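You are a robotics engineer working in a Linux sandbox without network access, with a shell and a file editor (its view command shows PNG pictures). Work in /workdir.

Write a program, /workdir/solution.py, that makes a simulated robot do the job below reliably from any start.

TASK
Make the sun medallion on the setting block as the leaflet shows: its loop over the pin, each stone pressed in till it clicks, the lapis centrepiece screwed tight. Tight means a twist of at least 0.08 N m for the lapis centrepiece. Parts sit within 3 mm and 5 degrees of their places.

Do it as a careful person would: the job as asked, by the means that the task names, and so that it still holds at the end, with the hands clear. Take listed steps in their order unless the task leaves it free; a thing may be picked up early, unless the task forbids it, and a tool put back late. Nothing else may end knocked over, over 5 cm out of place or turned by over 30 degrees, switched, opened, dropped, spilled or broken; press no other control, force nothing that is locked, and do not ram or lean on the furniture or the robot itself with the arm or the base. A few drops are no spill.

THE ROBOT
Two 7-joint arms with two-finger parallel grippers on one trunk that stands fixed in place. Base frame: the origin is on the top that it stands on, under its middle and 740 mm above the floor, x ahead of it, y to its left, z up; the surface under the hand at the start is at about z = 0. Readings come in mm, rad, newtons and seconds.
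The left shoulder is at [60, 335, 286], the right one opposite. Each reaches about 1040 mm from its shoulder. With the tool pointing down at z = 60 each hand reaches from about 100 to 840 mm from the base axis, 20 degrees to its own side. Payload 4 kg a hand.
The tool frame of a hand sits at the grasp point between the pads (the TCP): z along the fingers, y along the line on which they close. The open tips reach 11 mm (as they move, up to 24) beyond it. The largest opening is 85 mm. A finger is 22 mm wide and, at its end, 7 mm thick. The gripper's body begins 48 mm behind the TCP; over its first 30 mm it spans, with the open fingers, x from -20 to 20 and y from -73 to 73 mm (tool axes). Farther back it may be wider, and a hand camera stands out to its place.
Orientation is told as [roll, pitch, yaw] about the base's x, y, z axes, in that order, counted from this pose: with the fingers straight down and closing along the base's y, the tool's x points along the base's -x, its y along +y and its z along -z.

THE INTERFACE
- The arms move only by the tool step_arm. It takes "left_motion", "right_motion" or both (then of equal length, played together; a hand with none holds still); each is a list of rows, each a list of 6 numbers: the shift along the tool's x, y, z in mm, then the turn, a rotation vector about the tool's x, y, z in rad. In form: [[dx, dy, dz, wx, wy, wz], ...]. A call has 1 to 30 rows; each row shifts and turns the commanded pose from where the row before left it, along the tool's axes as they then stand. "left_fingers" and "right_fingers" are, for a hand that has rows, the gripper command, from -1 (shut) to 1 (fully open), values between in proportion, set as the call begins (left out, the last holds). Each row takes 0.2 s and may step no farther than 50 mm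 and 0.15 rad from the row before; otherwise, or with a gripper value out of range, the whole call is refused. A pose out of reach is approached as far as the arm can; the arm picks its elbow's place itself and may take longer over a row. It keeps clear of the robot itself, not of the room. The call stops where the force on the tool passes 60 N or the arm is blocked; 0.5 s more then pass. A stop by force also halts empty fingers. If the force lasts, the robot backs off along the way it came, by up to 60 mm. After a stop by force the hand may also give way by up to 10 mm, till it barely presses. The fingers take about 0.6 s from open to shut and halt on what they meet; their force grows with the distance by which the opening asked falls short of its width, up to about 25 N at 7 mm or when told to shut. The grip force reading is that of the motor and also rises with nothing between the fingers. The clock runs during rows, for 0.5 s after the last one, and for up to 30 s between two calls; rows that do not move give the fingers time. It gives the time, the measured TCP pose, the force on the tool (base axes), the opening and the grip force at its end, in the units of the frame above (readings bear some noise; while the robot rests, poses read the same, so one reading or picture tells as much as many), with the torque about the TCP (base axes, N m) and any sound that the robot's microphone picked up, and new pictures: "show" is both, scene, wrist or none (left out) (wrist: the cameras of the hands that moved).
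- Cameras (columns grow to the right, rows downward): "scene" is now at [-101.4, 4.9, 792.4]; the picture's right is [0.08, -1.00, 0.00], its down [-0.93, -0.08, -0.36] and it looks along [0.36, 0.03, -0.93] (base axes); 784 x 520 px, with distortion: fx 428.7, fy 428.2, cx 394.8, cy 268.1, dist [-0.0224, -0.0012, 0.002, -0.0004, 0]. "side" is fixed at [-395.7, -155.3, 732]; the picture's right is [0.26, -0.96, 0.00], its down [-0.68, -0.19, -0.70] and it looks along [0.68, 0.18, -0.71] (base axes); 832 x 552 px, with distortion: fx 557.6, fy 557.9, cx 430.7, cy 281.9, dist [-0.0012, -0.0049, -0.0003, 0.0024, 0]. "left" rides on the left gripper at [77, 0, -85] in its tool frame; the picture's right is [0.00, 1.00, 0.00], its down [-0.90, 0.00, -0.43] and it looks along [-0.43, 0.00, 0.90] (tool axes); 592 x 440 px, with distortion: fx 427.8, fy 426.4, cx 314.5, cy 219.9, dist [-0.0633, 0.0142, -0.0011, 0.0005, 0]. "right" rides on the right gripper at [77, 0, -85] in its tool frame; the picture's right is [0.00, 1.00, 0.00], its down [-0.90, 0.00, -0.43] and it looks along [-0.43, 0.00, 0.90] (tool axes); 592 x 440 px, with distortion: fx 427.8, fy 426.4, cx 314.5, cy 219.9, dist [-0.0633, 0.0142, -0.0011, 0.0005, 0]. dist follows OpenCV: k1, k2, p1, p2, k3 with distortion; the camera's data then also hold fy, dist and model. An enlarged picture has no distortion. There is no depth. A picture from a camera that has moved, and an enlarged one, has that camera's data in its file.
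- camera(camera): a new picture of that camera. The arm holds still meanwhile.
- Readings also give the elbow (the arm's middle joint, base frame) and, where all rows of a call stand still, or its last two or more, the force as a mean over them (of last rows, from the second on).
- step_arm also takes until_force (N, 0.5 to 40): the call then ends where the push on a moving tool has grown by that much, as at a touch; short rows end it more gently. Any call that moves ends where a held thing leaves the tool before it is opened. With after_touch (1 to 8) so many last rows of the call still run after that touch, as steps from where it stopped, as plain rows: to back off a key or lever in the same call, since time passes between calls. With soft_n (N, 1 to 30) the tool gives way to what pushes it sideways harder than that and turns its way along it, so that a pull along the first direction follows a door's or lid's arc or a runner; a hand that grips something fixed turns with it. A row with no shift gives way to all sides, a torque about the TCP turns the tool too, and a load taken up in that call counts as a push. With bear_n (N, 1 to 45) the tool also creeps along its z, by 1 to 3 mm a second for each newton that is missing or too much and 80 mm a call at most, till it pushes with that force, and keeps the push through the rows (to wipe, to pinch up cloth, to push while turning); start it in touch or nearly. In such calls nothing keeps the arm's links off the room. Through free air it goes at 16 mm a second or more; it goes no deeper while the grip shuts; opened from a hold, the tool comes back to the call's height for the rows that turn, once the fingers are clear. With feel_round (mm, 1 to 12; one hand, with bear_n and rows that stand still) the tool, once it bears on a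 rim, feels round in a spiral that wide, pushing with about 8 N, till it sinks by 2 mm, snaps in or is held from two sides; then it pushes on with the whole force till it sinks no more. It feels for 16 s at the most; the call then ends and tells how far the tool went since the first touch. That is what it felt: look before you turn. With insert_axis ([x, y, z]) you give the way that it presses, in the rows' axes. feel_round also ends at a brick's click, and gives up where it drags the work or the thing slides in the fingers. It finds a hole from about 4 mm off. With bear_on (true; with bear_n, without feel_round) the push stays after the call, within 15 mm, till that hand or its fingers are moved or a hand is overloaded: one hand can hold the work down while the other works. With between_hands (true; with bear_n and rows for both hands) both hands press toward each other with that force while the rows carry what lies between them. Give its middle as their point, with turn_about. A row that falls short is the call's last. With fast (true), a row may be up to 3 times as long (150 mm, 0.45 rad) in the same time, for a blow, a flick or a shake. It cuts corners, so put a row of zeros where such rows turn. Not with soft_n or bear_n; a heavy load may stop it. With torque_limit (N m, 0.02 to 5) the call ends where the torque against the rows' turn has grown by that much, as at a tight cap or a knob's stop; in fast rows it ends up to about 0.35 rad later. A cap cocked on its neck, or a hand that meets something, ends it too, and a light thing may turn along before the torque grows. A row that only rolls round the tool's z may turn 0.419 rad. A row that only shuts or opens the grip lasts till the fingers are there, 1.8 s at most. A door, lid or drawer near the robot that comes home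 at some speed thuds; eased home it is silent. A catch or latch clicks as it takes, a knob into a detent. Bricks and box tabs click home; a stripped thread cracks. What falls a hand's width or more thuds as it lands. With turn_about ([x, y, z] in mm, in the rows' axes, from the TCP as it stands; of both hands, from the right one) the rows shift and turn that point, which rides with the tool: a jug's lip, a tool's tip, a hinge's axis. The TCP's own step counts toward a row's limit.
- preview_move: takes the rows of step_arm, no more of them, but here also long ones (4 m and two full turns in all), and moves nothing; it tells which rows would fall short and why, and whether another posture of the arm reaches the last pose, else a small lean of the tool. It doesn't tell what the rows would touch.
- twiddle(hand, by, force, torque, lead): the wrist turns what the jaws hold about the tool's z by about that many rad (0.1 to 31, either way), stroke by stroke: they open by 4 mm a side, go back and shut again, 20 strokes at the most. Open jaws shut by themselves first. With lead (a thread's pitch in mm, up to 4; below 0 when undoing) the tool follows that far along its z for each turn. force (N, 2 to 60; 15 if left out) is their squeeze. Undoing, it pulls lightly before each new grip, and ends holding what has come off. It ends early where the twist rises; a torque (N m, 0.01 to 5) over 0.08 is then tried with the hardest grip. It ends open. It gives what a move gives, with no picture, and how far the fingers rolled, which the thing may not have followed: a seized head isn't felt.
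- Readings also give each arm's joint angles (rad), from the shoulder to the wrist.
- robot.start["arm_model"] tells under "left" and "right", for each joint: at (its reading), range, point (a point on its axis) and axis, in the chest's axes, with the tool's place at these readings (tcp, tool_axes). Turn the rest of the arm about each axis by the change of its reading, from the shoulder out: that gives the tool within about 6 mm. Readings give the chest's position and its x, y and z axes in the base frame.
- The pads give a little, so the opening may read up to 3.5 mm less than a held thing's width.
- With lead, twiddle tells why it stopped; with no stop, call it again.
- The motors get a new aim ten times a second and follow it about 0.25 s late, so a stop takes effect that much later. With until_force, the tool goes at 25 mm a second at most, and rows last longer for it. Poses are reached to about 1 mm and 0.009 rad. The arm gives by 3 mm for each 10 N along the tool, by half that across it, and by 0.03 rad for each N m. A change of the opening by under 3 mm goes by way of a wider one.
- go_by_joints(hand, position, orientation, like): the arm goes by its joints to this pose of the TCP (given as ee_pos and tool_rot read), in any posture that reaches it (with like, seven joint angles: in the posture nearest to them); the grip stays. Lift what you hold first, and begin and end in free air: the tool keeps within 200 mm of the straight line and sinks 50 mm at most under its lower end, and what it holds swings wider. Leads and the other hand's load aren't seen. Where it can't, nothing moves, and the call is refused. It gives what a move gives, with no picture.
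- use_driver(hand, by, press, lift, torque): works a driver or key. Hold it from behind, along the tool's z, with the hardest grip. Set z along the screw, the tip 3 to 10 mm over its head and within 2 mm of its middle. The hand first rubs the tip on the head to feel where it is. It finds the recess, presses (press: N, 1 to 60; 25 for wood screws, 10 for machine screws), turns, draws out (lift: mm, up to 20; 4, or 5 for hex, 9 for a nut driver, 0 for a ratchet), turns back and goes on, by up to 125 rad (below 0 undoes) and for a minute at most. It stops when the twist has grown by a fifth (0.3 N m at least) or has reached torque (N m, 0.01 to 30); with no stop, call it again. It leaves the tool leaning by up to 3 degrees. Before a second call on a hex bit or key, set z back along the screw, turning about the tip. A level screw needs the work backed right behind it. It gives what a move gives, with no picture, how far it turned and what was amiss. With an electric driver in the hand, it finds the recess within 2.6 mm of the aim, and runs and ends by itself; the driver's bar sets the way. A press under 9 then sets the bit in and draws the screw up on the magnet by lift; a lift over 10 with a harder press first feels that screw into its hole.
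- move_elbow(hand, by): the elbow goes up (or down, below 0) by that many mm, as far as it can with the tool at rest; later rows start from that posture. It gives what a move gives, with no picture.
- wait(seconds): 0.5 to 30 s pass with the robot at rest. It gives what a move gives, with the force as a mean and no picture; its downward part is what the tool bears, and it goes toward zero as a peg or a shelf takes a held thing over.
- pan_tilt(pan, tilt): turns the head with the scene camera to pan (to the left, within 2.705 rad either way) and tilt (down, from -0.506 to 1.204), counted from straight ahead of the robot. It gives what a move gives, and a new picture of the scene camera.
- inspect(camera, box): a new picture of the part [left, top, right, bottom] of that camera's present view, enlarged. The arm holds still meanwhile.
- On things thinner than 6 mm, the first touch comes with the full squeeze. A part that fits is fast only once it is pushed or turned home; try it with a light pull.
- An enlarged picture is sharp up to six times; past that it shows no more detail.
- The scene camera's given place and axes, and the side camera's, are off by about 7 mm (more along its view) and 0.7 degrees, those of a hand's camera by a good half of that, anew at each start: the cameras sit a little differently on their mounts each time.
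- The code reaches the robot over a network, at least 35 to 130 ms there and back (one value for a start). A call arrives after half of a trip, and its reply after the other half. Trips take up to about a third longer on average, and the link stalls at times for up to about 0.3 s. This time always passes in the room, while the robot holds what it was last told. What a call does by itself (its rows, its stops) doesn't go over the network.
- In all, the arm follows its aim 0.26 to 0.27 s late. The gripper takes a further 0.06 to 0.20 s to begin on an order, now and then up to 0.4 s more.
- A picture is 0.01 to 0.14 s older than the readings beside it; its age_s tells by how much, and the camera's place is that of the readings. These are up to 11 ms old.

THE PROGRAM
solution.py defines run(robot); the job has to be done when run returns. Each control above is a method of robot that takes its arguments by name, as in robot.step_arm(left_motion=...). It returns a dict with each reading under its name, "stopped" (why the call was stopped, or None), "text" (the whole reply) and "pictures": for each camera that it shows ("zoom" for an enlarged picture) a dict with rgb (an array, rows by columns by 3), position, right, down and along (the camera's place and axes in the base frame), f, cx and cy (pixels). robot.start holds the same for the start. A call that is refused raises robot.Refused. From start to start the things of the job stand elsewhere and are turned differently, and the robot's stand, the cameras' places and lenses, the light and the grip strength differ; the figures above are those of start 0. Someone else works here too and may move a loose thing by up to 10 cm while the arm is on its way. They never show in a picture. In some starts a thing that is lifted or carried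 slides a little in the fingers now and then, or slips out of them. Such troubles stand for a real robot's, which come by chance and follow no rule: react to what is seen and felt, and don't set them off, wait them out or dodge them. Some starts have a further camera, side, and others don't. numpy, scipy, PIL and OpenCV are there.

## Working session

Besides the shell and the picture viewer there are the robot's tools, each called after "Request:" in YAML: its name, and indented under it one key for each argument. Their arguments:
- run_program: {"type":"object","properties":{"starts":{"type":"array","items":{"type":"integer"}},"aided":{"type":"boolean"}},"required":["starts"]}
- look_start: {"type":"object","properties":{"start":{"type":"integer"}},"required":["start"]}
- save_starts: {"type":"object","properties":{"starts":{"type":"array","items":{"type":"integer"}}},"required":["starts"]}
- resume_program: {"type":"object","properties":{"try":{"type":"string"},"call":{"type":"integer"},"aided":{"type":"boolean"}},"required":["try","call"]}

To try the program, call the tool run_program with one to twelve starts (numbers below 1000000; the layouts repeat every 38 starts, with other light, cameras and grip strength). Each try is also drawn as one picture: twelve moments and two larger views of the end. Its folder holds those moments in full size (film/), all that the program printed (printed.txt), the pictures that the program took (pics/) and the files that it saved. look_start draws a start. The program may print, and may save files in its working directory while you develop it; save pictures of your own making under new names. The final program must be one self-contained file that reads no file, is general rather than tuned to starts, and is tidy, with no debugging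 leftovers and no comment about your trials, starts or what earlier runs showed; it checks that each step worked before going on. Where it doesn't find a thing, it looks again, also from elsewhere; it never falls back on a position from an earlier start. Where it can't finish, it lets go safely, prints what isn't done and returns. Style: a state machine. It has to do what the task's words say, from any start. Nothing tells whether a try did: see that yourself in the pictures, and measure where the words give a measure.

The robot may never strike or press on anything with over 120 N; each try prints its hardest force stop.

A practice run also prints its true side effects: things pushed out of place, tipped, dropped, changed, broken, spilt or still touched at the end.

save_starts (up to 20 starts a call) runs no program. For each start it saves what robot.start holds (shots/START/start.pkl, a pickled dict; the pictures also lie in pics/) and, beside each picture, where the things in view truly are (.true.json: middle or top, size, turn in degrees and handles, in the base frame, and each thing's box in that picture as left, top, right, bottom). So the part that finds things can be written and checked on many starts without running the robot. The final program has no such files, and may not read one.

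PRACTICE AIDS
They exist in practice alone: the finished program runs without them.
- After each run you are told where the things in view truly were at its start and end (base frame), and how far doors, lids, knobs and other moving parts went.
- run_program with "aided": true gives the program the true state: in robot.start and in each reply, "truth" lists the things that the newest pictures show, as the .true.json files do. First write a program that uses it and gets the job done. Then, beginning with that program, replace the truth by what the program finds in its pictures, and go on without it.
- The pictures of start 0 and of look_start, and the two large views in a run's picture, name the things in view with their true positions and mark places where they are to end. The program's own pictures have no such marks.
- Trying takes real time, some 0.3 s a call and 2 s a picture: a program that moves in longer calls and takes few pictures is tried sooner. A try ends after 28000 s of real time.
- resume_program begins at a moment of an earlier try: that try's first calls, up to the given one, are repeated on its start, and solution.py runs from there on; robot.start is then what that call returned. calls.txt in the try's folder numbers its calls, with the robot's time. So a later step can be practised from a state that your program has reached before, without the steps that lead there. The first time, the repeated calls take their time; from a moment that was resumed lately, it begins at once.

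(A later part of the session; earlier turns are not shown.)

```bash
cd /workdir && sed -n 268,642p dev/p6_job.py
```

```text
        self.trail, self.others, self.unseen = trail, len(self.candidates()), self.bench_spots()
        self.first_looks = [partial(self.sweep, 120.0)] * 4
        if self.kind == "plate":
            self.first_looks.insert(0, partial(self.search_plate, trail.mean(0)))
        elif fell and level_distance(trail, self.room.block).min() < BLOCK_RADIUS + 25:
            self.first_looks.insert(0, self.search_block)

    def find(self):
        """Goes on to fetch a part for the present step, or to the next search for one."""
        if self.room.bumped:
            self.look_from_head(False)
        parts = self.candidates()
        if self.first_looks and len(parts) <= self.others:
            return self.first_looks.pop(0)
        self.first_looks = []
        if parts:
            return self.approach
        if self.searches:
            return self.searches.pop(0)
        raise Hopeless(f"no {self.kind} was found")

    def search_from_head(self):
        self.look_from_head(True)
        return self.find

    def search_anew(self):
        self.unseen, self.phantoms = self.bench_spots(), []
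        return self.find

    def sweep(self, reach):
        """Looks with a hand at the likeliest unseen patch of the bench within this distance from the trail."""
        away = level_distance(self.unseen[:, None], self.trail).min(1)
        spots, away = self.unseen[away < reach], away[away < reach]
        if len(spots):
            spot = spots[np.argmax((level_distance(spots[:, None], spots) < 90).sum(1) ** 0.5 * np.exp(-away / 200))]
            radius = 15 if self.peer_at(at_height(spot, 0.0)) else 60
            self.unseen = self.unseen[level_distance(self.unseen, spot) > radius]
        return self.find

    def guess(self, reach):
        """Takes the colourless thing nearest to where the gem fell for that gem, lying with its metal side up."""
        room, trail = self.room, self.falls.get(self.kind, self.trail)
        things = room.outlines + [part for part in room.loose if part.kind == "howlite" and not part.examined]
        things = [(level_distance(trail, thing.place).min() + thing.doubt, Part(None, thing.place, thing.doubt))
                  for thing in things]
        things = [(away, thing) for away, thing in things if away < reach and not self.refuted(thing)]
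        if things and self.kind != "plate":
            thing = min(things, key=lambda pair: pair[0])[1]
            self.phantoms.append(thing)
            room.loose = [part for part in room.loose if part.kind != "howlite" or level_distance(part.place, thing.place) > 15]
            room.loose.append(Part(self.kind, thing.place, max(thing.doubt, 6.0)))
            room.loose[-1].tipped = True
        return self.find

    def search_block(self):
        """Looks from several sides for a part that fell onto the block."""
        room, gem = self.room, Part(self.kind, None, 1.0)
        if self.kind == "plate":
            return partial(self.search_plate, room.block)
        views = self.views_round(room.block)
        for view in views:
            view.hide_balls([[*other.middle, other.radius + 2] for other in room.fitted])
        near = find_stray(views, room.block, gem.radius - 1)
        if near is not None:
            middle, axis, fit, _ = pose_gem(views, self.kind, near, False)
            if fit > GEM_FIT:
                gem.lay(middle, axis)
                return partial(self.take_stray, gem)
        for view in views:
            self.take_in(view, room.block, 230, 1.2, 4.0)
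        return self.find

    def search_plate(self, near):
        """Looks from several sides for the plate, which may lie aslant on something."""
        plate = Part("plate", None, 1.0)
        plate.place, plate.axes = pose_plate(self.views_round(near), near) or (None, None)
        return self.find if plate.place is None else partial(self.take_stray, plate)

    # ------------------------------------------------------------------------ fetching a part

    def take_stray(self, part):
        """Goes on to fetch a part that fell onto something, unless it fell into its place."""
        room, (place, axes) = self.room, self.target()
        room.loose = [other for other in room.loose if not other.propped and other.kind != "plate"]
        if part.kind == "plate" and np.abs(part.axes - axes).max() < 0.06 and np.linalg.norm(part.place - place) < 2.5:
            room.plate = part
            return self.check_plate
        if part.kind not in ("plate", "lapis") and not part.tipped and np.linalg.norm(part.place - place) < 3.5:
            return partial(self.press_home, part, True)
        part.propped = True
        room.loose.append(part)
        return self.approach

    def target(self):
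        """Where the foot of the present step's part is to end, and its axes there."""
        plate = self.room.plate
        if self.kind == "plate":
            return self.room.block, turn(self.room.block_turn)
        if self.kind == "lapis":
            return plate.place + HUB_TOP * UP, plate.axes
        return plate.place + SEAT_CIRCLE * plate.axes @ radial(np.radians(self.steps[0][1])) + SEAT_FLOOR * UP, plate.axes

    def grip_places(self, part, middle, axes, shifts):
        """The TCP's places for gripping a part whose middle is there, so far along the pads, with these tool axes."""
        bottom = middle[2] - part.depth(part.axes[:, 2])
        floor = bottom + SEAT_FLOOR * (part.kind == "plate")
        if part.propped and self.room.plate is not None:
            among_cups = level_distance(middle, self.room.block) < PLATE_RADIUS + 14
            floor = max(floor, BLOCK_TOP + (SEAT_RIM if among_cups else SEAT_FLOOR))
        slope = axes[:, 2, 0]
        tips = np.maximum(0 if part.tipped else bottom + part.tips, floor + 1.4 + 11 * np.abs(slope) + shifts * slope)
        to_tips = tip_reach(part.width) * axes[:, :, 2] + shifts[:, None] * axes[:, :, 0]
        return at_height(middle, 0.0) + np.outer(tips, UP) - to_tips

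    def ways_to_grip(self, part):
        """Yields sets of grips (yaw, lean, shift), each with its spare opening and needed clearance, the best set first."""
        x, y, z = part.axes[:, 2]
        aslant = abs(z) < 0.97 and part.kind != "plate"
        square = np.arctan2(y, x) + np.array([np.pi, 0.0, -np.pi / 2, np.pi / 2])[:2 if abs(z) > 0.3 else 4]
        if part.tipped:
            # With its crown toward the camera and near the pads' far edge, leaning the tool will stand it up.
            steep = [(-0.4, 11, 4.0)] if part.kind == "lapis" and z < -0.3 else []
            for lean, spare, need in steep + [(-0.15, 11, 4.0), (0.0, 8, 2.0)]:
                yield [(yaw, lean, -4) for yaw in (square[:1] if aslant else YAWS)], spare, need
        for yaws in (square, YAWS) if aslant else (YAWS,):
            for lean, shift, spare, need in GRIP_STYLES[:3] if yaws is square else GRIP_STYLES:
                finer = np.r_[yaws, yaws + np.pi / 24] if yaws is YAWS and (lean or part.propped) else yaws
                ways = [(yaw, side, end) for side in {lean, -lean} for end in {shift, -shift} for yaw in finer]
                if not (part.kind == "plate" and shift):
                    yield ways, spare + 2 * (aslant and yaws is YAWS), need

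    def choose_grip(self, part, reluctance=0.0):
        """The best way to grip a part: upright where there is room, else leaning; None if there is none.

        A grip that the hand isn't yet turned for needs more clearance, by the reluctance.
        """
        flat = part.kind == "plate"
        goal, goal_axes = self.target()
        sets_it = [flat or self.ways_to_set(hand, [0, 0, tip_reach(part.width) + part.tips])[3].max() > LEAST_ROOM
                   for hand in self.hands]
        slant, tight = slant_to(part.axes[:, 2] if flat else UP), [(-np.inf, None)]
        for ways, spare, need in self.ways_to_grip(part):
            axes, shifts = np.array([tool_axes(*way[:2]) for way in ways]), np.array(ways)[:, 2]
            places, gap, options = self.grip_places(part, part.middle, axes, shifts), part.width + spare, []
            high = places[:, 2] + 24 * axes[:, 2, 2] + shifts * axes[:, 2, 0] - part.middle[2]   # the tips over its middle
            places, axes = part.middle + (places - part.middle) @ slant.T, slant @ axes
            back = np.tile(slant[:, 2], (len(axes), 1)) if flat else -axes[:, :, 2]
            for hand, handy in zip(self.hands, sets_it):
                joints, room = hand.try_poses(places, axes, [HOVER, 50, 25, 0], gap, part, back)
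                sight = np.minimum(*[hand.sight(part, places + lift * back, axes) for lift in (HOVER, 20)])
                stays = np.abs(axes - hand.aim_axes).max((1, 2)) < 0.02
                worth = (np.minimum(room, 9) / 3 + np.minimum(sight, 12) / 4 - hand.effort(joints)
                         - 2.5 * hand.parked + 1.5 * stays + 8 * handy)
                if flat and part.doubt < 5:
                    carried = goal_axes @ part.axes.T @ axes
                    ends, end_room = hand.try_poses(self.grip_places(part, goal + part.top / 2 * UP, carried, shifts), carried,
                                                    [30, 0], gap, part, UP)
                    worth += (axes[:, :, 0] @ part.axes[:, 0]) / 2 - 4 * np.clip(0.45 - hand.arm.slack(ends), 0, None)
                    room = np.minimum(room, end_room)
                for i in np.flatnonzero((room > LEAST_ROOM) & (sight > 0) & (high < 2)):
                    grip = Grip(hand, places[i], axes[i], joints[i], gap, back[i])
                    failures = sum(grip.resembles(other) for other in self.failed)
                    shallow = part.tipped and high[i] > -0.5
                    if room[i] > need + reluctance * (not stays[i]) and sight[i] > 6 and not failures and not shallow:
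                        options.append((worth[i], grip))
                    tight.append((min(room[i], sight[i] - 2, 4.0) + 0.7 * stays[i] - 10 * failures - 3 * shallow, grip))
            if options:
                return max(options, key=lambda option: option[0])[1]
        return max(tight, key=lambda option: option[0])[1]

    def forget(self, part):
        """Gives up a part that isn't where it was thought to be, and sets out to look round there."""
        self.phantoms.append(part)
        if part in self.room.loose:
            self.room.loose.remove(part)
        self.miss(part.middle, fell=part.propped)

    def approach(self):
        """Brings a hand over the part and looks, till the part lies where the hand is aimed."""
        part = self.candidates()[0]
        self.trips += 1
        if self.trips > 45:
            raise Hopeless(f"the {part.kind} can't be brought to its place")
        grip = self.choose_grip(part)
        for looks in range(5):
            if grip is None and part.doubt > 3 and not part.propped and self.peer_at(part.place) and part in self.room.loose:
                grip = self.choose_grip(part)
            if grip is None:
                self.forget(part)
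                raise Trouble(f"there is no room to grip the {part.kind}")
            self.hand = hand = grip.hand
            before, sightings = part.middle, part.sightings
            if abs(hand.gap - grip.gap) > 8:
                hand.set_gap(grip.gap)
            hand.travel(grip.place + HOVER * grip.back, grip.axes, grip.joints, HOVER)
            if not part.propped:
                part.doubt = max(part.doubt, 4.0)
                self.look_round(hand, part.middle, 130)
                if not (part.doubt < 2 if part.kind == "plate" else part.sightings > sightings or self.examine(part)):
                    self.forget(part)
                    return self.find
                if part not in self.room.loose:
                    self.room.loose.append(part)
            axes, grip = grip.axes, self.choose_grip(part, float(looks))
            if grip and grip.hand is hand and np.allclose(grip.axes, axes) and level_distance(part.middle, before) < 20:
                self.part, self.grip = part, grip
                return self.grasp
        raise Trouble(f"the {part.kind} gives no steady aim")

    def examine(self, part):
        """Measures a part from close by; tells whether it is there."""
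        if part.kind == "plate":
            place, axes, fit = fit_plate(self.hand.look(), part.place, part.axes, part.propped)
            if fit > 0.4:
                part.place, part.axes = place, axes
            return fit > 0.4
        view = self.hand.look(part.middle, part.radius + 16)
        if part.propped:
            axis, kind = part.axes[:, 2], part.kind
            middle, fit = fit_gem(view, kind, part.middle, (4.0, 4.0), axis=axis)
        else:
            self.room.hide_in(view)
            middle, axis, fit, kind = pose_gem([view], part.kind, part.middle, True)
            earlier, part.views = part.views, [view]
            if earlier and level_distance(middle, part.middle) < part.radius:
                # From its crown or its base, a gem that has tipped looks much like one that stands; several views tell.
                joint, joint_axis, _, _ = pose_gem(earlier + [view], part.kind, (middle + part.middle) / 2, True)
                joint, joint_fit = fit_gem(view, part.kind, joint, (2.0, 2.0), axis=joint_axis)
                if joint_fit > 0.6 * fit:
                    middle, axis, part.views = joint, joint_axis, [earlier[-1], view]
        if fit < GEM_FIT - 0.1 * part.propped:
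            return False
        if kind != part.kind and axis[2] > 0.97:
            self.room.loose.append(Part(kind, at_height(middle, 0.0), 4.0))
            self.room.loose[-1].examined = True
            return False
        part.lay(middle, axis)
        part.examined = True
        self.room.drop_doubles()
        return True

    def grasp(self):
        """Goes down to the part, looks once more from just above it, grips it and lifts it."""
        hand, part, grip = self.hand, self.part, self.grip
        self.failed.append(grip)
        above = (max(part.top, part.width) + 4) * grip.back
        hand.go(grip.place + above, gap=grip.gap, rest=2)
        middle, axis, tipped = part.middle, part.axes[:, 2], part.tipped
        if not self.examine(part):
            self.forget(part)
            raise Trouble(f"the {part.kind} isn't where it was")
        if part.axes[:, 2] @ axis < 0.96 or part.tipped != tipped:
            self.failed.pop()
            hand.go(grip.place + HOVER * grip.back)
            return self.approach
        place, part.views = grip.place + part.middle - middle, []
        if level_distance(place, grip.place) > 1.5:
            hand.go(place + above)
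        if hand.lower(place, 4.0) and hand.place[2] > place[2] + 2:
            raise Trouble(f"the fingers met something on the way to the {part.kind}")
        hand.set_gap(0.0)
        self.room.loose.remove(part)
        askew = part.kind != "plate" and (part.tipped or part.propped)   # only on the table is its pose sure
        if not (hand.holding if askew else abs(hand.gap - part.width + 0.5) < 2.5):
            self.miss(part.middle, fell=part.propped)
            hand.set_gap(grip.gap)
            raise Trouble(f"the fingers didn't close on the {part.kind}")
        self.failed.pop()
        self.hold(part, part.place, part.axes)
        self.check_hold()
        away = np.zeros(3)
        if part.kind == "plate":
            away = 10 * radial(np.arctan2(*(part.place - self.room.block)[1::-1]))
            hand.go(place + 24 * grip.back, step=8.0)
        hand.go(place + HOVER * grip.back + away, step=14.0)
        self.check_hold()
        if part.kind == "plate":
            return self.lay_plate
        return self.put_down if askew or abs(grip.axes[2, 0]) > 0.05 else self.carry_gem

    def hold(self, part, place, axes):
        """Notes that the hand holds a part which now has this pose."""
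        hand = self.hand
        part.place, part.axes = hand.axes.T @ (place - hand.place), hand.axes.T @ axes
        self.held, hand.load = part, placed(part.balls(), part.place[None], part.axes[None])[0]

    def held_pose(self):
        return self.hand.place + self.hand.axes @ self.held.place, self.hand.axes @ self.held.axes

    def check_hold(self):
        if not self.hand.holding:
            raise Trouble(f"the {self.held.kind} left the fingers")
        self.last_held_at = self.held_pose()[0]

    def release(self):
        """Notes that the held part stays where it is; gives it, with its pose in the base frame."""
        part = self.held
        part.place, part.axes = self.held_pose()
        self.held, self.hand.load = None, np.zeros((0, 4))
        return part

    def let_go(self, spare):
        """Opens the fingers a little and gives the part."""
        part = self.release()
        self.hand.set_gap(part.width + spare)
        return part

    @staticmethod
    def righting_leans(part):
        """The tool's leans for setting a held part down, the best first."""
        x, y, z = part.axes[:, 2]
        needed = 0.0 if abs(y) > 0.7 else wrap(np.arctan2(x, -z) - 1) + 1
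        leans = np.clip(needed, *MOST_LEAN) * np.array([1.0, 0.85, 0.74, 0.63] if part.tipped else [1.0])
        # A gem that would topple back from there is laid on its side instead, where it stays.
        topples = (needed - leans > np.arctan(2 * part.radius / part.top) - 0.13) & (needed - leans < np.pi / 2)
        return list(dict.fromkeys(np.where(topples, needed - np.pi / 2, leans)))

    def put_down(self):
        """Sets the held part on a free spot of the table near the block, as nearly upright as the tool can lean."""
        hand, part, room = self.hand, self.held, self.room
        spots = np.concatenate([at_height(room.block, 0.0) + (r + part.radius) * radial(YAWS) for r in (115, 150, 190, 240)])
        free = room.clearance(np.c_[spots + 5 * UP, np.full(len(spots), part.radius)][:, None])
        before_leaflet = (room.leaflet.foot - spots) @ room.leaflet.back > 90
        spots = spots[(free > 30) & (spots[:, 0] > 120 + part.radius) & before_leaflet & room.on_bench(spots)]
        # The other hand should be able to take over there.
        shared = np.array([250 < level_distance(spot, hand.other.arm.shoulder) < 640 for spot in spots])
        for lean in self.righting_leans(part) if len(spots) else []:
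            axes = np.array([tool_axes(yaw, lean) for yaw in YAWS[::2] for _ in spots])
            places = np.tile(spots, (len(YAWS[::2]), 1)) + part.depth(axes[0] @ part.axes[:, 2]) * UP - axes @ part.middle
            joints, clear = hand.try_poses(places, axes, [HOVER, 0], part.width + 11, None, UP)
            if clear.max() > 3:
                break
        else:
            raise Hopeless(f"there is no free spot for the {part.kind}")
        worth = np.minimum(clear, 20) / 10 - hand.effort(joints) + 2 * np.tile(shared, len(YAWS[::2]))
        best = np.argmax(np.where(clear > 3, worth, -np.inf))
        hand.travel(places[best] + HOVER * UP, axes[best], joints[best], 0.0 if lean else HOVER)
        hand.go(places[best] + 12 * UP)
        self.check_hold()
        hand.lower(places[best] - 8 * UP, 3.0)
        self.let_go(11)
        part.tipped, part.propped = part.axes[2, 2] < 0.8, False
        part.place, part.axes, part.doubt = at_height(part.middle, 0.0), np.eye(3), 20.0 if part.tipped else 6.0
        room.loose.append(part)
        hand.go(hand.aim + HOVER * UP)
        return self.mend

    # ------------------------------------------------------------------------ the leaflet's steps

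    def step_done(self):
        self.steps.pop(0)
        return self.next_step()

    def next_step(self):
        """Forgets what went wrong in the last step."""
        self.setbacks, self.trips, self.failed = 0, 0, []
        for hand in self.hands:
            hand.refused, hand.in_the_way = [], []
        if self.steps:
            self.plan_searches()
        return self.mend

    def measure_held_plate(self):
        self.check_hold()
        place, axes, fit = fit_plate(self.hand.look(), *self.held_pose(), True, (6.0, 3.0, 1.5, 0.8, 0.6))
        if fit < 0.4:
            raise Trouble("the plate in the hand isn't seen clearly")
        self.hold(self.held, place, axes)

    def plate_grip(self, height):
        """The tool's pose that brings the held plate this high over its place on the block."""
        axes = turn(self.room.block_turn) @ self.held.axes.T
        return self.room.block + height * UP - axes @ self.held.place, axes

    def lay_plate(self):
```

```bash
cd /workdir && cat dev/p5_plan.py
```

```text
# ---------------------------------------------------------------------------- the room

class Part:
    """A part by its kind, the middle of its foot, its axes, and how far off that place may be."""

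    def __init__(self, kind, place, doubt):
        self.kind, self.place, self.axes, self.doubt = kind, place, np.eye(3), doubt
        self.sightings = 1
        self.step = None        # the leaflet's step in which it was set
        self.examined = False   # whether it was seen from close by
        self.views = []         # close views of it as it lies now
        self.tipped = False     # whether it may lie otherwise than upright
        self.propped = False    # whether it lies on something else than the bench
        # Its width where it is gripped, its reach and height, and the fingertips' height over its foot in the grip.
        self.width, self.radius, self.top, self.tips = {
            "plate": (16.0, PLATE_REACH, STUD_TOP, 4.4), "lapis": (28.0, 14.0, 20.0, 2.8),
            "turquoise": (16.0, 8.0, 15.0, 6.8)}.get(kind, (16.0, 8.0, 15.0, 5.3))

    @property
    def middle(self):
        return self.place + self.top / 2 * self.axes[:, 2]

    def depth(self, axis):
        """How far it reaches down from its middle when its axis points this way."""
        return self.top / 2 if self.kind == "plate" else rest_height(self.kind, axis)

    def lay(self, middle, axis):
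        """Notes a gem's pose."""
        self.axes = turn(np.arctan2(axis[1], axis[0])) @ rotation([0.0, np.arccos(np.clip(axis[2], -1, 1)), 0.0])
        self.place, self.tipped = middle - self.top / 2 * axis, axis[2] < 0.97

    def posts(self):
        """Upright cylinders (x, y, radius, bottom, top) round it."""
        x, y, z = self.middle
        if self.kind == "plate":
            return [(x, y, radius, 0, self.place[2] + top + radius * np.hypot(*self.axes[:2, 2]))
                    for radius, top in ((8.5, self.top), (47, SEAT_RIM), (self.radius, SEAT_FLOOR))]
        spare = 2.5 if self.tipped else 0.5
        return [(x, y, self.radius + spare, 0, z + self.depth(-self.axes[:, 2]))]

    def balls(self):
        """Balls that cover it, in its own axes."""
        if self.kind != "plate":
            return np.array([[0, 0, self.top / 2, self.radius + 1]])
        rings = np.concatenate([r * radial(np.arange(n) * 2 * np.pi / n) for r, n in ((66, 32), (48, 16), (30, 8))])
        return np.c_[rings + 3 * UP, np.full(len(rings), 4.0)]


def outside(*excesses):
    """The distance from a body, given by how far a point lies beyond each of its faces."""
    return np.linalg.norm(np.clip(excesses, 0, None), axis=0) + np.minimum(np.max(excesses, 0), 0)


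class Room:
    """What is known to stand on the table, and how near a set of balls comes to it."""

    def __init__(self):
        self.leaflet = None
        self.block = None        # middle of its top
        self.block_turn = None   # bearing of the loop pin
        self.loose = []          # the parts that lie about
        self.outlines = []       # things of a gem's size that showed no gem's colour
        self.plate = None        # the plate, once it lies on the block
        self.fitted = []         # the gems that are set on it
        self.bumped = False      # whether an arm met something since the leaflet was last seen

    def on_bench_axes(self, points):
        """The coordinates of points in the block's axes; till its pins are measured, the leaflet gives its turn."""
        facing = self.leaflet.facing if self.block_turn is None else self.block_turn
        return np.moveaxis((points - at_height(self.block, 0.0)) @ turn(facing), -1, 0)

    def on_bench(self, points):
        """Whether points lie over the bare top of the bench."""
        x, y, _ = self.on_bench_axes(points)
        return (x > BENCH_FRONT + 8) & (x < BENCH_BACK - 8) & (np.abs(y) < BENCH_HALF - 15) & (
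            np.maximum(np.abs(x), np.abs(y)) > FOOT_HALF + 2)

    def posts(self, leave_out):
        """Upright cylinders (x, y, radius, bottom, top) round the block and the parts, but for one of these."""
        posts = [post for part in self.loose + self.fitted if part is not leave_out for post in part.posts()]
        if self.plate is not None and self.plate is not leave_out:
            posts += self.plate.posts()[:1]
        if self.block_turn is not None:
            posts += [(*self.block[:2], BLOCK_RADIUS + 1, BLOCK_UNDERSIDE, BLOCK_TOP),
                      (*self.block[:2], PEDESTAL_RADIUS, 0, BLOCK_TOP)]
            posts += [(*(self.block + radius * radial(self.block_turn + bearing))[:2], 2.5, BLOCK_TOP, PIN_TOP)
                      for radius, bearing in PINS]
        else:
            posts.append((*self.block[:2], 88, 0, PIN_TOP))
        return posts

    def clearance(self, balls, leave_out=None):
        """The least distance from each set of balls to the things, the leaflet and what stands round the bench."""
        centres, radii = balls[..., :3], balls[..., 3]
        if self.leaflet is None:
            return np.full(radii.shape[:-1], 500.0)
        x, y, z = self.on_bench_axes(centres)
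        local = centres - self.leaflet.foot
        face = (z * LEAFLET_RUN - local @ self.leaflet.back * LEAFLET_TOP) / np.hypot(LEAFLET_RUN, LEAFLET_TOP)
        beside = np.abs(local @ self.leaflet.side) - LEAFLET_HALF
        gaps = [np.max([face, beside - 4, z - LEAFLET_TOP - 6], 0) - 4, BENCH_BACK - x,
                outside(BENCH_HALF - y, SHELVES_FRONT - x), outside(y + BENCH_HALF + 20, z - NEIGHBOUR_TOP),
                outside(np.abs(x) - FOOT_HALF, np.abs(y) - FOOT_HALF, z - FOOT_TOP)]
        gaps += [outside(level_distance(centres, post) - post[2], np.maximum(z - post[4], post[3] - z))
                 for post in self.posts(leave_out)]
        return (np.min(gaps, 0) - radii).min(-1)

    def hide_in(self, view):
        """Marks the leaflet and the block in a view."""
        ring = radial(np.arange(24) * np.pi / 12)
        view.hide(self.leaflet.corners(6))
        for radius, heights in ((BLOCK_RADIUS, (BLOCK_UNDERSIDE, BLOCK_TOP)), (PEDESTAL_RADIUS + 2, (0, BLOCK_UNDERSIDE))):
            view.hide(np.concatenate([at_height(self.block, z) + radius * ring for z in heights]))
        if self.block_turn is not None:
            corners = np.sqrt(2) * (FOOT_HALF + 1) * radial(self.block_turn + np.pi / 4 + np.arange(4) * np.pi / 2)
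            view.hide(np.concatenate([at_height(self.block, z) + corners for z in (0, FOOT_TOP)]))

    def take_in(self, view, middle, half, step, doubt):
        """Brings the list of loose gems up to date with what a view shows."""
        missed = [part for part in self.loose if part.kind != "plate" and not part.propped]
        plates = [part.place for part in self.loose if part.kind == "plate"]
        for kind, place in find_gems(view, middle, half, step):
            if not self.on_bench(place) or any(level_distance(place, plate) < PLATE_REACH + 3 for plate in plates):
                continue
            same = [gem for gem in missed if (gem.kind == kind or gem.tipped or kind is None)
                    and level_distance(gem.middle, place) < gem.doubt + doubt + gem.radius - 3]
            if same:
                gem = min(same, key=lambda gem: level_distance(gem.middle, place))
                missed.remove(gem)
                gem.sightings += 1
                surer = doubt < gem.doubt if gem.tipped else doubt <= gem.doubt and kind == gem.kind
                if surer or level_distance(gem.middle, place) > gem.radius + doubt:
                    gem.place, gem.doubt = gem.place + place - at_height(gem.middle, 0.0), doubt
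            elif kind is not None:
                self.loose.append(Part(kind, place, doubt))
            else:
                self.outlines.append(Part(None, place, doubt))
        for gem in missed:
            around = gem.middle + (gem.radius + 6 + gem.doubt / 2) * radial(np.arange(12) * np.pi / 6)
            if doubt <= 2 * gem.doubt and view.sees(view.project(around)).all() and np.abs(around - middle)[:, :2].max() < half:
                self.loose.remove(gem)
        self.drop_doubles()

    def drop_doubles(self):
        """Forgets a howlite that is only the metal base of a gem that has tipped over."""
        tipped = [gem for gem in self.loose if gem.tipped]
        self.loose = [part for part in self.loose if part.kind != "howlite" or part.tipped or part.examined
                      or all(level_distance(gem.middle, part.middle) > gem.radius + 2 for gem in tipped)]


def ball_gap(balls, others):
    """The least distance from each set of balls to the other balls."""
    squares = (balls[..., :3] ** 2).sum(-1)[..., None] + (others[:, :3] ** 2).sum(-1) - 2 * balls[..., :3] @ others[:, :3].T
    return (np.sqrt(np.maximum(squares, 0)) - others[:, 3] - balls[..., 3:]).min((-1, -2))


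def likeness(postures, others):
    """For each posture, how many of the others are much the same but for the wrist's roll."""
    return (np.abs(postures[:, None] - np.reshape(others, (-1, 7)))[..., :6].max(-1) < 0.12).sum(1)


# ---------------------------------------------------------------------------- a hand

class Trouble(Exception):
    """A step went otherwise than planned."""


class NoWay(Trouble):
    """The arm can't get to a pose."""


class Hand:
    """One arm with its gripper and camera."""

    def __init__(self, robot, name, room):
        self.robot, self.name, self.room = robot, name, room
        self.arm = Arm(robot.start, name)
        self.other = None
        self.mount, self.calibrated = np.zeros(6), False
        self.load = np.zeros((0, 4))   # balls round what it holds, in the tool frame
        self.parked = False
        self.refused = []              # postures to which the robot found no way, in the present step
        self.in_the_way = []           # where this arm was parked when the other one found no way
        self.visited = []              # the last postures that it went to by its joints
        self.sounds = []               # what was heard while it moved and hasn't been dealt with
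        self.read(robot.start)
        self.aim, self.aim_axes = self.place, self.axes

    def read(self, reply):
        self.place = np.array(reply[self.name + "_ee_pos"])
        self.axes = Rotation.from_euler("xyz", reply[self.name + "_tool_rot"]).as_matrix() @ TOOL_DOWN
        self.joints = np.array(reply[self.name + "_joint angles"])
        self.force = np.array(reply[self.name + "_force"])
        self.gap = reply[self.name + "_finger_gap"]
        self.stopped = reply["stopped"]
        self.fell_short = "out of reach" in reply["text"]
        self.bumped = "leant on" in reply["text"] or "blocked" in reply["text"] or np.linalg.norm(self.force) > 8
        for line in reply["text"].splitlines():
            if line.startswith("heard:"):
                self.sounds += line[6:].replace(",", " ").split()

    @property
    def holding(self):
        """Whether the fingers, told to shut, have something between them."""
        return self.gap > 4

    def heard(self, sound):
        """How often a sound was heard since the last asking."""
        count = self.sounds.count(sound)
        self.sounds = [other for other in self.sounds if other != sound]
        return count

    def balls(self):
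        return arm_balls(self.arm, self.joints, self.gap)

    def room_for(self, joints, gap=None, poses=None, leave_out=None, others=None):
        """The least clearance of the arm in each posture: with its load, or without at exact poses of the tool."""
        tcp, axes, points, _ = self.arm.forward(joints)
        if poses is not None:
            tcp, axes = poses
        shape = hand_balls(self.gap if gap is None else gap)
        hand, links = placed(np.r_[shape, self.load] if poses is None else shape, tcp, axes), self.arm.link_balls(points)
        whole = np.concatenate([hand, links], 1)
        fixed = np.r_[MAST_BALLS, self.other.arm.column_balls() if others is None else others]
        above_table = hand[:, 16:len(shape), 2] - shape[16:, 3]
        return np.min([self.room.clearance(whole, leave_out), ball_gap(whole, fixed) - 4,
                       ball_gap(hand, self.arm.column_balls()) - 4, above_table.min(1)], 0)

    def try_poses(self, places, axes, lifts, gap=None, leave_out=None, back=None):
        """Rates tool poses that are approached along the tool's z, or against back, from these distances, farthest first.

        Gives the postures at the first distance and the least clearance on the way; that is -inf if out of reach.
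        """
        places, axes = np.atleast_2d(places), np.reshape(axes, (-1, 3, 3))
        back = -axes[:, :, 2] if back is None else np.broadcast_to(back, places.shape)
        first, good = self.arm.reach(places + lifts[0] * back, axes)
        good &= likeness(first, self.refused) < 2
        joints, least = first.copy(), np.full(len(places), 500.0)
        for lift in lifts:
            good &= self.arm.slack(joints) > 0.1
            if not good.any():
                break
            poses = places[good] + lift * back[good], axes[good]
            joints[good], reached = self.arm.follow(joints[good], *poses)
            room = self.room_for(joints[good], gap, poses, leave_out)
            least[good] = np.minimum(least[good], np.where(reached, room, -np.inf))
        good &= (self.arm.slack(joints) > 0.1) & (joints[:, 3] > 0.3)
        return first, np.where(good, least, -np.inf)

    def sight(self, part, places, axes):
        """How far the camera's line of sight to a part stays from what could hide it, for each tool pose."""
        ends, parts = places + axes @ CAMERA_AT, np.linspace(0.12, 1, 14)[:, None]
        line = (part.middle - 4 * UP) * (1 - parts) + ends[:, None] * parts
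        line = np.concatenate([line, np.zeros((*line.shape[:2], 1))], 2)
        return np.minimum(self.room.clearance(line, part), ball_gap(line, MAST_BALLS))

    def effort(self, joints):
        """A cost for going to these postures and working there."""
        return (np.abs(joints - self.joints).max(-1) + 4 * np.clip(0.45 - self.arm.slack(joints), 0, None)
                + np.abs(joints[..., 2] * np.sin(joints[..., 1])) + np.abs(joints[..., 4]))

    def postures_round(self, headings, out, height):
        """Postures with the tool upright, at these headings and this distance from the shoulder."""
        places = at_height(self.arm.shoulder, height) + out * radial(headings)
        return self.arm.reach(places, np.array([tool_axes(h + np.pi) for h in headings]))[0]

    def rests(self):
        """Folded postures over the arm's own base, the usual one first, and postures with the hand behind the base."""
        folded = self.postures_round(-self.arm.side * np.array([0.25, 0.9, -0.5, 1.5, -1.2, 2.2, -2.0, 2.8]), 130, 440)
        return np.r_[folded, self.postures_round(-self.arm.side * np.array([2.7, -2.7, -2.3]), 240, 440)]

    def between(self, a, b):
        return np.linspace(a, b, int(np.abs((b - a) * [2, 2, 1, 2, 1, 1, 0.5]).max() / 0.05) + 3)

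    def route(self, goal, others=None):
        """Postures that lead to the goal through free air, each joined to the last by a straight run of the joints."""
        ends = np.array([self.joints, goal])
        need = min(14.0, self.room_for(ends, others=others).min() - 2.5)

        def free(a, b):
            way = self.between(a, b)
            tcp = self.arm.forward(way)[0]
            return tcp[:, 2].min() > min(tcp[0, 2], tcp[-1, 2]) - 25 and self.room_for(way, others=others).min() > need

        if free(*ends):
            return [goal]
        tcp, axes, _, _ = self.arm.forward(ends)
        stops = [self.arm.follow(ends, tcp + shift, axes)[0] for shift in (60 * UP, 150 * UP, 260 * UP, -70 * axes[:, :, 2])]
        headings = -self.arm.side * np.linspace(-0.6, 2.9, 11)
        stops += [self.postures_round(headings, *shape) for shape in ((130, 440), (210, 260), (300, 180), (380, 330))]
        stops = np.concatenate(stops + [np.reshape(self.visited, (-1, 7))])
        stops = np.concatenate([np.c_[stops[:, :6], np.full(len(stops), roll)] for roll in ends[:, 6]])
        stops = stops[(self.arm.slack(stops) > 0.05) & (self.room_for(stops, others=others) > need + 4)]
        nodes = np.r_[ends, stops]
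        costs = np.abs(nodes[:, None] - nodes).max(-1) + 0.3 * np.abs(nodes[:, None] - nodes)[..., :6].sum(-1) + 0.4
        checked = set()
        for _ in range(400):
            before = dijkstra(costs, indices=1, return_predecessors=True)[1]
            if before[0] < 0:
                break
            path = [0]
            while path[-1] != 1:
                path.append(before[path[-1]])
            for a, b in zip(path, path[1:]):
                if (a, b) not in checked and not free(nodes[a], nodes[b]):
                    costs[a, b] = costs[b, a] = np.inf
                    break
                checked.add((a, b))
            else:
                return list(nodes[path[1:]])
        raise NoWay(f"the {self.name} arm finds no free way")

    def call_joints(self, joints, pose=None):
        """Goes to a posture, or to the exact pose that it stands for."""
        place, axes = pose or [part[0] for part in self.arm.forward(joints)[:2]]
        angles = Rotation.from_matrix(axes @ TOOL_DOWN).as_euler("xyz")
        self.read(self.robot.go_by_joints(hand=self.name, position=place.tolist(), orientation=angles.tolist(),
                                          like=joints.tolist()))
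        self.aim, self.aim_axes = (self.place, self.axes) if self.stopped else (place, axes)
        self.visited = self.visited[-5:] + [self.joints]

    def run_joints(self, joints, pose=None, halving=True):
        """Goes to a posture; where that is refused, by way of one between. Where the arm meets something, it goes back."""
        before = self.joints
        try:
            self.call_joints(joints, pose)
        except self.robot.Refused as refusal:
            if not halving or np.abs(joints - before).max() < 0.4:
                raise NoWay(f"the {self.name} arm can't go there: {refusal}")
            self.run_joints((before + joints) / 2, None, False)
            self.run_joints(joints, pose, False)
            return
        if self.bumped:
            self.room.bumped = True
            self.refused += [self.joints, joints]
            self.call_joints(before)
            raise NoWay(f"the {self.name} arm met something")
        if self.stopped:
            raise Trouble(f"the {self.name} arm was stopped: {self.stopped}")

    def draw_in(self):
        """Draws the hand up and toward its shoulder, which is safe before the room is known."""
        toward = unit(at_height(self.place - self.arm.shoulder, 0.0))
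        self.move(at_height(self.arm.shoulder + 230 * toward, max(self.place[2], 430.0)), step=40.0)

    def park(self, clear_of=None):
        """Folds the arm away; with clear_of (balls), into a posture that leaves those free.

        Tells whether it is content: False if it is in their way and can't get to a posture that would be better.
        """
        def gap(joints):
            if clear_of is None:
                return 45.0
            balls = arm_balls(self.arm, joints, self.gap)[9:]
            return min(45.0, ball_gap(balls, clear_of), ball_gap(balls[:6], clear_of) - 15)

        now = gap(self.joints) if self.parked else -np.inf
        if now > 25:
            return True
        rests = self.rests()
        rests[:, 6] = np.clip(self.joints[6], -2.0, 2.0)
        room = self.room_for(rests)
        rests = rests[room >= min(10.0, room.max())]
        worth = np.array([gap(rest) for rest in rests]) - 40 * likeness(rests, self.in_the_way)
        now -= 40 * likeness(self.joints[None], self.in_the_way)[0]
        free = np.flatnonzero((worth > now + 3) & (self.room_for(rests, others=self.other.balls()) > 10))
        for best in free[np.argsort(-worth[free], kind="stable")[:3]]:
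            try:
                for joints in self.route(rests[best], self.other.balls()):
                    self.parked = False
                    self.run_joints(joints)
            except NoWay:
                continue
            self.parked, now = True, worth[best]
            break
        if not self.parked:
            # The robot keeps its arms apart by itself, and more exactly than the balls do.
            for joints in self.route(rests[worth.argmax()]):
                self.run_joints(joints)
            self.parked, now = True, worth.max()
        return now > min(0.0, worth.max() - 8)

    def travel(self, place, axes, joints, reach_on=0.0):
        """Goes through free air to a pose, with the other arm out of the way, also of a further approach."""
        try:
            self.other.park()
            last = self.arm.follow(joints, place + reach_on * axes[:, 2], axes)[0][0]
            while True:
                way = self.route(joints)
                swept = np.concatenate([np.linspace(a, b, 5) for a, b in zip([self.joints] + way, way + [last])])
                swept = np.concatenate([arm_balls(self.arm, posture, self.gap)[9:] for posture in swept])
                if self.other.park(swept) or self.parked:
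                    break
                self.park()
            self.parked = False
            for stop in way[:-1]:
                self.run_joints(stop)
            self.run_joints(joints, (place, axes))
        except NoWay:
            self.note_refusal(joints)
            raise

    def note_refusal(self, joints):
        self.refused.append(joints)
        self.other.in_the_way.append(self.other.joints)

    def rows_to(self, place, axes, step):
        spin = Rotation.from_matrix(self.aim_axes.T @ axes).as_rotvec()
        count = min(28, int(max(np.linalg.norm(place - self.aim) / step, np.linalg.norm(spin) / 0.08)) + 1)
        return [[*((self.aim_axes @ rotation(spin * i / count)).T @ (place - self.aim) / count).tolist(),
                 *(spin / count).tolist()] for i in range(count)]

    def step(self, rows, gap=None, **options):
        if gap is not None:
            options[self.name + "_fingers"] = float(np.clip(2 * gap / FULL_GAP - 1, -1, 1))
        self.read(self.robot.step_arm(**{self.name + "_motion": rows}, **options))

    def move(self, place, axes=None, step=20.0, rest=0, **options):
        """Goes straight to a pose; tells whether it got there without being stopped."""
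        axes = self.aim_axes if axes is None else axes
        way, joints = place - self.aim, self.joints
        self.step(self.rows_to(place, axes, step) + [[0.0] * 6] * rest, **options)
        if self.fell_short:
            self.note_refusal(joints)
        if self.stopped and "row's line" in self.stopped:
            self.aim, self.aim_axes = self.aim + way * ((self.place - self.aim) @ way) / (way @ way + 1e-9), axes
        elif self.stopped or self.fell_short:
            self.aim, self.aim_axes = self.place, self.axes
            return False
        else:
            self.aim, self.aim_axes = place, axes
        return not self.stopped

    def go(self, place, axes=None, **options):
        """Like move, but through free air, where nothing should stop it."""
        if not self.move(place, axes, **options):
            raise Trouble(f"the {self.name} hand didn't get there: {self.stopped or 'it fell short'}")

    def lower(self, place, force):
        """Goes slowly toward a place, till it pushes with this force; tells whether it touched."""
        self.move(place, step=2.0, until_force=force)
        return bool(self.stopped)

    def settle(self):
        self.step([[0.0] * 6])

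    def set_gap(self, gap):
        """Opens or shuts the fingers and waits for them."""
        self.step([[0.0] * 6] * 6, gap)

    def look(self, at=None, radius=None):
        """A picture from the hand's camera, with the robot masked; with at and radius, enlarged round that point."""
        if at is None:
            picture = self.robot.camera(camera=self.name)["pictures"][self.name]
        else:
            picture = self.robot.inspect(camera=self.name, box=self.box_round(at, radius))["pictures"]["zoom"]
        view = View(picture, self.mount)
        for hull in finger_hulls(self.gap, 1.0 if self.calibrated else 6.0):
            view.hide(self.place + hull @ self.axes.T)
        links = self.arm.link_balls(self.arm.forward(self.joints)[2])[0]
        view.hide_balls(np.r_[MAST_BALLS, self.arm.column_balls(), links[:8], self.other.balls()] + [0, 0, 0, 5])
        return view

    def camera_for(self, place, axes):
        """The view, without its picture, that the camera would have with the tool at this pose."""
        picture = self.robot.start["pictures"][self.name]
        turned = axes @ CAMERA_AXES
        return View(dict(picture, position=place + axes @ CAMERA_AT, right=turned[:, 0], down=turned[:, 1],
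                         along=turned[:, 2]), self.mount)

    def box_round(self, at, radius):
        view = self.camera_for(self.place, self.axes)
        size = np.array(view.rgb.shape[1::-1], float)
        half = size / size[1] * min(radius * view.focal[0] / np.linalg.norm(at - view.origin), size[1] / 2)
        middle = np.clip(view.project(at), half, size - half)
        return [int(round(edge)) for edge in np.r_[middle - half, middle + half]]
```

```bash
cd /workdir && cat dev/p4_body.py && cat t53.py && cat tr.sh && ls
```

```text
# ---------------------------------------------------------------------------- the robot's body

class Arm:
    """Kinematics of one arm, on batches of joint angles."""

    UPPER, FORE, WRIST, SIDESTEP = 420.8, 314.4, 309.5, 24.6

    def __init__(self, start, name):
        model, chest = start["arm_model"][name], np.array(start["chest position"])
        self.side = 1 if name == "left" else -1
        self.at = np.array(model["at"])
        self.low, self.high = np.array(model["range"]).T
        self.points = np.array(model["point"]) + chest
        self.lines = np.array(model["axis"]) / np.linalg.norm(model["axis"], axis=1)[:, None]
        self.tcp = np.array(model["tcp"]) + chest
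        self.axes = Rotation.from_matrix(np.array(model["tool_axes"]).T).as_matrix()
        self.shoulder = at_height(self.points[0], self.points[1, 2])

    def forward(self, joints):
        """TCP, tool axes, and each joint's point and axis."""
        joints = np.atleast_2d(joints)
        turned, moved, points, lines = np.tile(np.eye(3), (len(joints), 1, 1)), np.zeros((len(joints), 3)), [], []
        for point, line, angle in zip(self.points, self.lines, (joints - self.at).T):
            points.append(turned @ point + moved)
            lines.append(turned @ line)
            cross = np.cross(np.eye(3), line)
            angle = angle[:, None, None]
            turned = turned @ (np.eye(3) + np.sin(angle) * cross + (1 - np.cos(angle)) * (cross @ cross))
            moved = points[-1] - turned @ point
        return turned @ self.tcp + moved, turned @ self.axes, np.stack(points, 1), np.stack(lines, 1)

    def follow(self, joints, places, axes):
        """The postures nearest to these that reach the poses, and whether they do."""
        joints = np.array(joints, float, ndmin=2)
        for _ in range(10):
            tcp, now, points, lines = self.forward(joints)
            error = np.c_[(places - tcp) / 300, Rotation.from_matrix(axes @ now.transpose(0, 2, 1)).as_rotvec()]
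            if np.abs(error).max() < 5e-4:
                break
            rates = np.concatenate([np.cross(lines, tcp[:, None] - points) / 300, lines], 2)
            step = (rates @ np.linalg.solve(rates.transpose(0, 2, 1) @ rates + 1e-3 * np.eye(6), error[..., None]))[..., 0]
            joints += step * np.minimum(1, 0.4 / (np.abs(step).max(1, keepdims=True) + 1e-9))
        return joints, np.linalg.norm(error, axis=1) < 5e-3

    def reach(self, places, axes):
        """Postures for these poses with the elbow up, over the line from the shoulder to the wrist."""
        places, axes = np.atleast_2d(places), np.reshape(axes, (-1, 3, 3))
        wrist = places - self.WRIST * axes[:, :, 2] - self.shoulder
        out, span = np.hypot(wrist[:, 0], wrist[:, 1]) + 1e-6, np.clip(np.linalg.norm(wrist, axis=1), 200, 730)
        heading = np.arctan2(wrist[:, 1], wrist[:, 0]) - self.side * np.arcsin(np.minimum(self.SIDESTEP / out, 1))
        upper, fore = self.UPPER, self.FORE
        joints = np.zeros((len(places), 7))
        joints[:, 0] = -self.side * heading
        joints[:, 1] = np.arctan2(out, wrist[:, 2]) - np.arccos((upper ** 2 + span ** 2 - fore ** 2) / (2 * upper * span))
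        joints[:, 3] = np.arccos((span ** 2 - upper ** 2 - fore ** 2) / (2 * upper * fore))
        pitch = np.arctan2((axes[:, :, 2] * radial(heading)).sum(1), axes[:, 2, 2]) % (2 * np.pi)
        joints[:, 5] = pitch - joints[:, 1] - joints[:, 3]
        _, now, _, lines = self.forward(joints)
        joints[:, 6] = np.arctan2((np.cross(now[:, :, 0], axes[:, :, 0]) * lines[:, 6]).sum(1),
                                  (now[:, :, 0] * axes[:, :, 0]).sum(1))
        joints, reached = self.follow(joints, places, axes)
        joints[:, 6] = wrap(joints[:, 6])
        return joints, reached

    def slack(self, joints):
        """How far each posture stays from the nearest joint limit."""
        return np.minimum(joints - self.low, self.high - joints).min(-1)

    def link_balls(self, points):
        """Balls that cover the upper arm, forearm and wrist, for each posture's joint points."""
        balls = [(points[:, 1] + (points[:, 3] - points[:, 1]) * s, 58) for s in np.linspace(0.2, 0.8, 5)]
        balls += [(points[:, 3], 70)]
        balls += [(points[:, 3] + (points[:, 5] - points[:, 3]) * s, 46) for s in np.linspace(0.2, 0.85, 5)]
        balls += [(points[:, 5], 56)]
        return np.stack([np.c_[place, np.full(len(place), radius)] for place, radius in balls], 1)

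    def column_balls(self):
        return np.r_[chain(at_height(self.shoulder, 15), at_height(self.shoulder, 240), 52, 8), [[*self.shoulder, 72]]]


def hand_balls(gap):
    """Balls that cover the hand in its tool frame; the fingertips come first."""
    tip, half = tip_reach(gap), gap / 2
    balls = [(x, s * (half + 3.5), tip - z, 4.5) for z in (4.5, 13) for s in (-1, 1) for x in (-7, 0, 7)]
    balls += [(x, s * (half + 8), tip - 26, 9) for s in (-1, 1) for x in (-4, 4)]
    balls += [(x, s * (half + 12), tip - 43, 13) for s in (-1, 1) for x in (-4, 4)]
    balls += [(x, s * (32 + 0.27 * gap), z, 18) for s in (-1, 1) for x in (-4, 4) for z in (-42, -66)]
    balls += [(0, s * 20, -72, 24) for s in (-1, 1)]
    balls += [(0, 0, z, 41) for z in (-105, -135, -170, -205, -240, -270)]
    balls += [(81, 0, -95, 22), (62, 0, -120, 18)] + [(55, y, -150, 21) for y in (-30, 0, 30)]
    return np.array(balls, float)


def finger_hulls(gap, margin):
    """Convex bodies round the fingers, in the tool frame, as far as the hand's camera sees them."""
    tip, half = tip_reach(gap), gap / 2
    hulls = []
    for s in (-1, 1):
        pad = [(x * (11 + margin), s * y, z) for x in (-1, 1) for y, z in
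               ((half - margin, tip + margin), (half + 8 + margin, tip + margin), (half + 16 + margin, tip - 8),
                (half - margin, tip - 45), (half + 20 + margin, tip - 45))]
        link = [(x * (18 + margin), s * y, z) for x in (-1, 1) for y, z in
                ((half - margin, tip - 36), (half + 28 + margin, tip - 30), (10, -60), (78, -60))]
        hulls += [np.array(pad, float), np.array(link, float)]
    return hulls


MAST_BALLS = np.r_[[(*radial(a)[:2] * 28, 20, 24) for a in np.arange(8) * np.pi / 4], [(0, 0, 65, 34)],
                   [(x, y, 106, 16) for x in (-98, -78, -55, -30, 30, 55) for y in (-13, 13)],
                   chain([0, 0, 115], [-160, 0, 740], 18, 30), [(-150, 0, 790, 85)]]


def placed(balls, places, axes):
    """Balls of a tool frame in the base frame, for each pose."""
    centres = places[:, None] + balls[:, :3] @ axes.transpose(0, 2, 1)
    return np.concatenate([centres, np.broadcast_to(balls[:, 3:], (*centres.shape[:2], 1))], 2)


def arm_balls(arm, joints, gap):
    """Balls that cover a whole arm in one posture."""
    tcp, axes, points, _ = arm.forward(joints)
    return np.r_[arm.column_balls(), arm.link_balls(points)[0], placed(hand_balls(gap), tcp, axes)[0]]


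from t34 import *
job=job_at(36,29,114);h=job.hand=job.hands[1];room=job.room
def pose(p,r): return np.array(p),Rotation.from_euler('xyz',r).as_matrix()@TOOL_DOWN
h.place,h.axes=pose([151.9,138.6,26.8],[-0.004,-0.148,0.525]);h.gap=16.
part=Part('howlite',np.zeros(3),1.);part.lay(np.array([157.74,142.62,7.5]),-UP)
room.loose=[p for p in room.loose if level_distance(p.middle,part.middle)>15]
job.hold(part,part.place,part.axes)
h.place,h.axes=pose([141.1,132.9,105.9],[-0.002,-0.15,0.525]);h.joints=h.arm.reach(h.place,h.axes)[0][0];h.aim,h.aim_axes=h.place,h.axes
h.refused=[]
def travel(p,a,q,r=0):
    print('goal',p,q,Rotation.from_matrix(a@TOOL_DOWN).as_euler('xyz'));w=h.route(q);print(w)
    for s in np.linspace(h.joints,w[0],11):
        t,ax,pts,_=h.arm.forward(s);L=h.arm.link_balls(pts)[0]
        print(t[0],Rotation.from_matrix(ax[0]@TOOL_DOWN).as_euler('xyz'),'q7 %.2f'%s[6],'elbow',pts[0,3],'min link',min(round(float(room.clearance(l[None,None])[0])) for l in L))
    sys.exit()
h.travel=travel;print(job.righting_leans(part));job.put_down()
#!/bin/bash
# tr.sh RUN [from-call] [to-call]
r=${1%%:*};s=${1##*:}; [ "$r" = "$1" ] && s="*"; f=$(ls -d /workdir/runs/$(printf %03d $r)_start$s)
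awk -v a=${2:-0} -v b=${3:-99999} '{n=substr($1,2)+0; if(n>=a&&n<=b) print}' $f/trace.txt | sed -E "s/T\[[^]]*\] //; s/\{'(left|right)_fingers': (-?[0-9.]{1,4})[0-9]*\}/fing \2/; s/ +/ /g" | cut -c1-${W:-250}
dev
dev_bak1
dev_bak2
e1.py
ed.py
howl.pkl
lg.py
lib0.py
mk.py
mont.py
onblock.pkl
pics
runs
shots
sol.py
solution.py
start0
t1.py
t10.py
t11.py
t12.py
t13.py
t14.py
t15.py
t16.py
t17.py
t18.py
t19.py
t2.py
t20.py
t21.py
t22.py
t23.py
t24.py
t25.py
t26.py
t27.py
t28.py
t29.py
t3.py
t30.py
t31.py
t32.py
t33.py
t34.py
t35.py
t36.py
t37.py
t38.py
t39.py
t4.py
t40.py
t41.py
t42.py
t43.py
t44.py
t45.py
t46.py
t47.py
t48.py
t49.py
t5.py
t50.py
t51.py
t52.py
t53.py
t6.py
t7.py
t8.py
t9.py
tr.sh
v
x10.npy
x10b.npy
x10c.npy
x14.npy
```

```bash
cd /workdir && W=200 ./tr.sh 36:29 | grep -n -i -B6 -A6 "leant" | cut -c1-260 | head -60; cat dev/x6.py
```

```text
def run(robot):
    job=Job(robot);pickle.dump(dict(robot.start),open('first.pkl','wb'))
    job.steps=[job.steps[i] for i in (0,1,3,9)]
    rng=np.random.default_rng(int(abs(robot.start['left_ee_pos'][0])*10));left=dict(carnelian=1,howlite=1,lapis=2)
    cg=job.carry_gem
    def carry_gem():
        h,room=job.hand,job.room
        for _ in range(300 if left[job.kind]>0 else 0):
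            p=at_height(room.block,rng.uniform(70,110))+rng.uniform(110,260)*radial(rng.uniform(0,7));a=tool_axes(rng.uniform(0,7),rng.uniform(0.7,1.15))
            if (room.leaflet.foot-p)@room.leaflet.back<100 or p[0]<110: continue
            q,c=h.try_poses(p,a,[0])
            if c[0]<20 or h.effort(q)[0]>3.5: continue
            h.travel(p,a,q[0]);job.check_hold();left[job.kind]-=1
            h.set_gap(job.held.width+14);note('!! DROP',job.kind,p)
            raise Trouble('dropped')
        return cg()
    Job.carry_gem=(lambda s:carry_gem())
    job.work()
```

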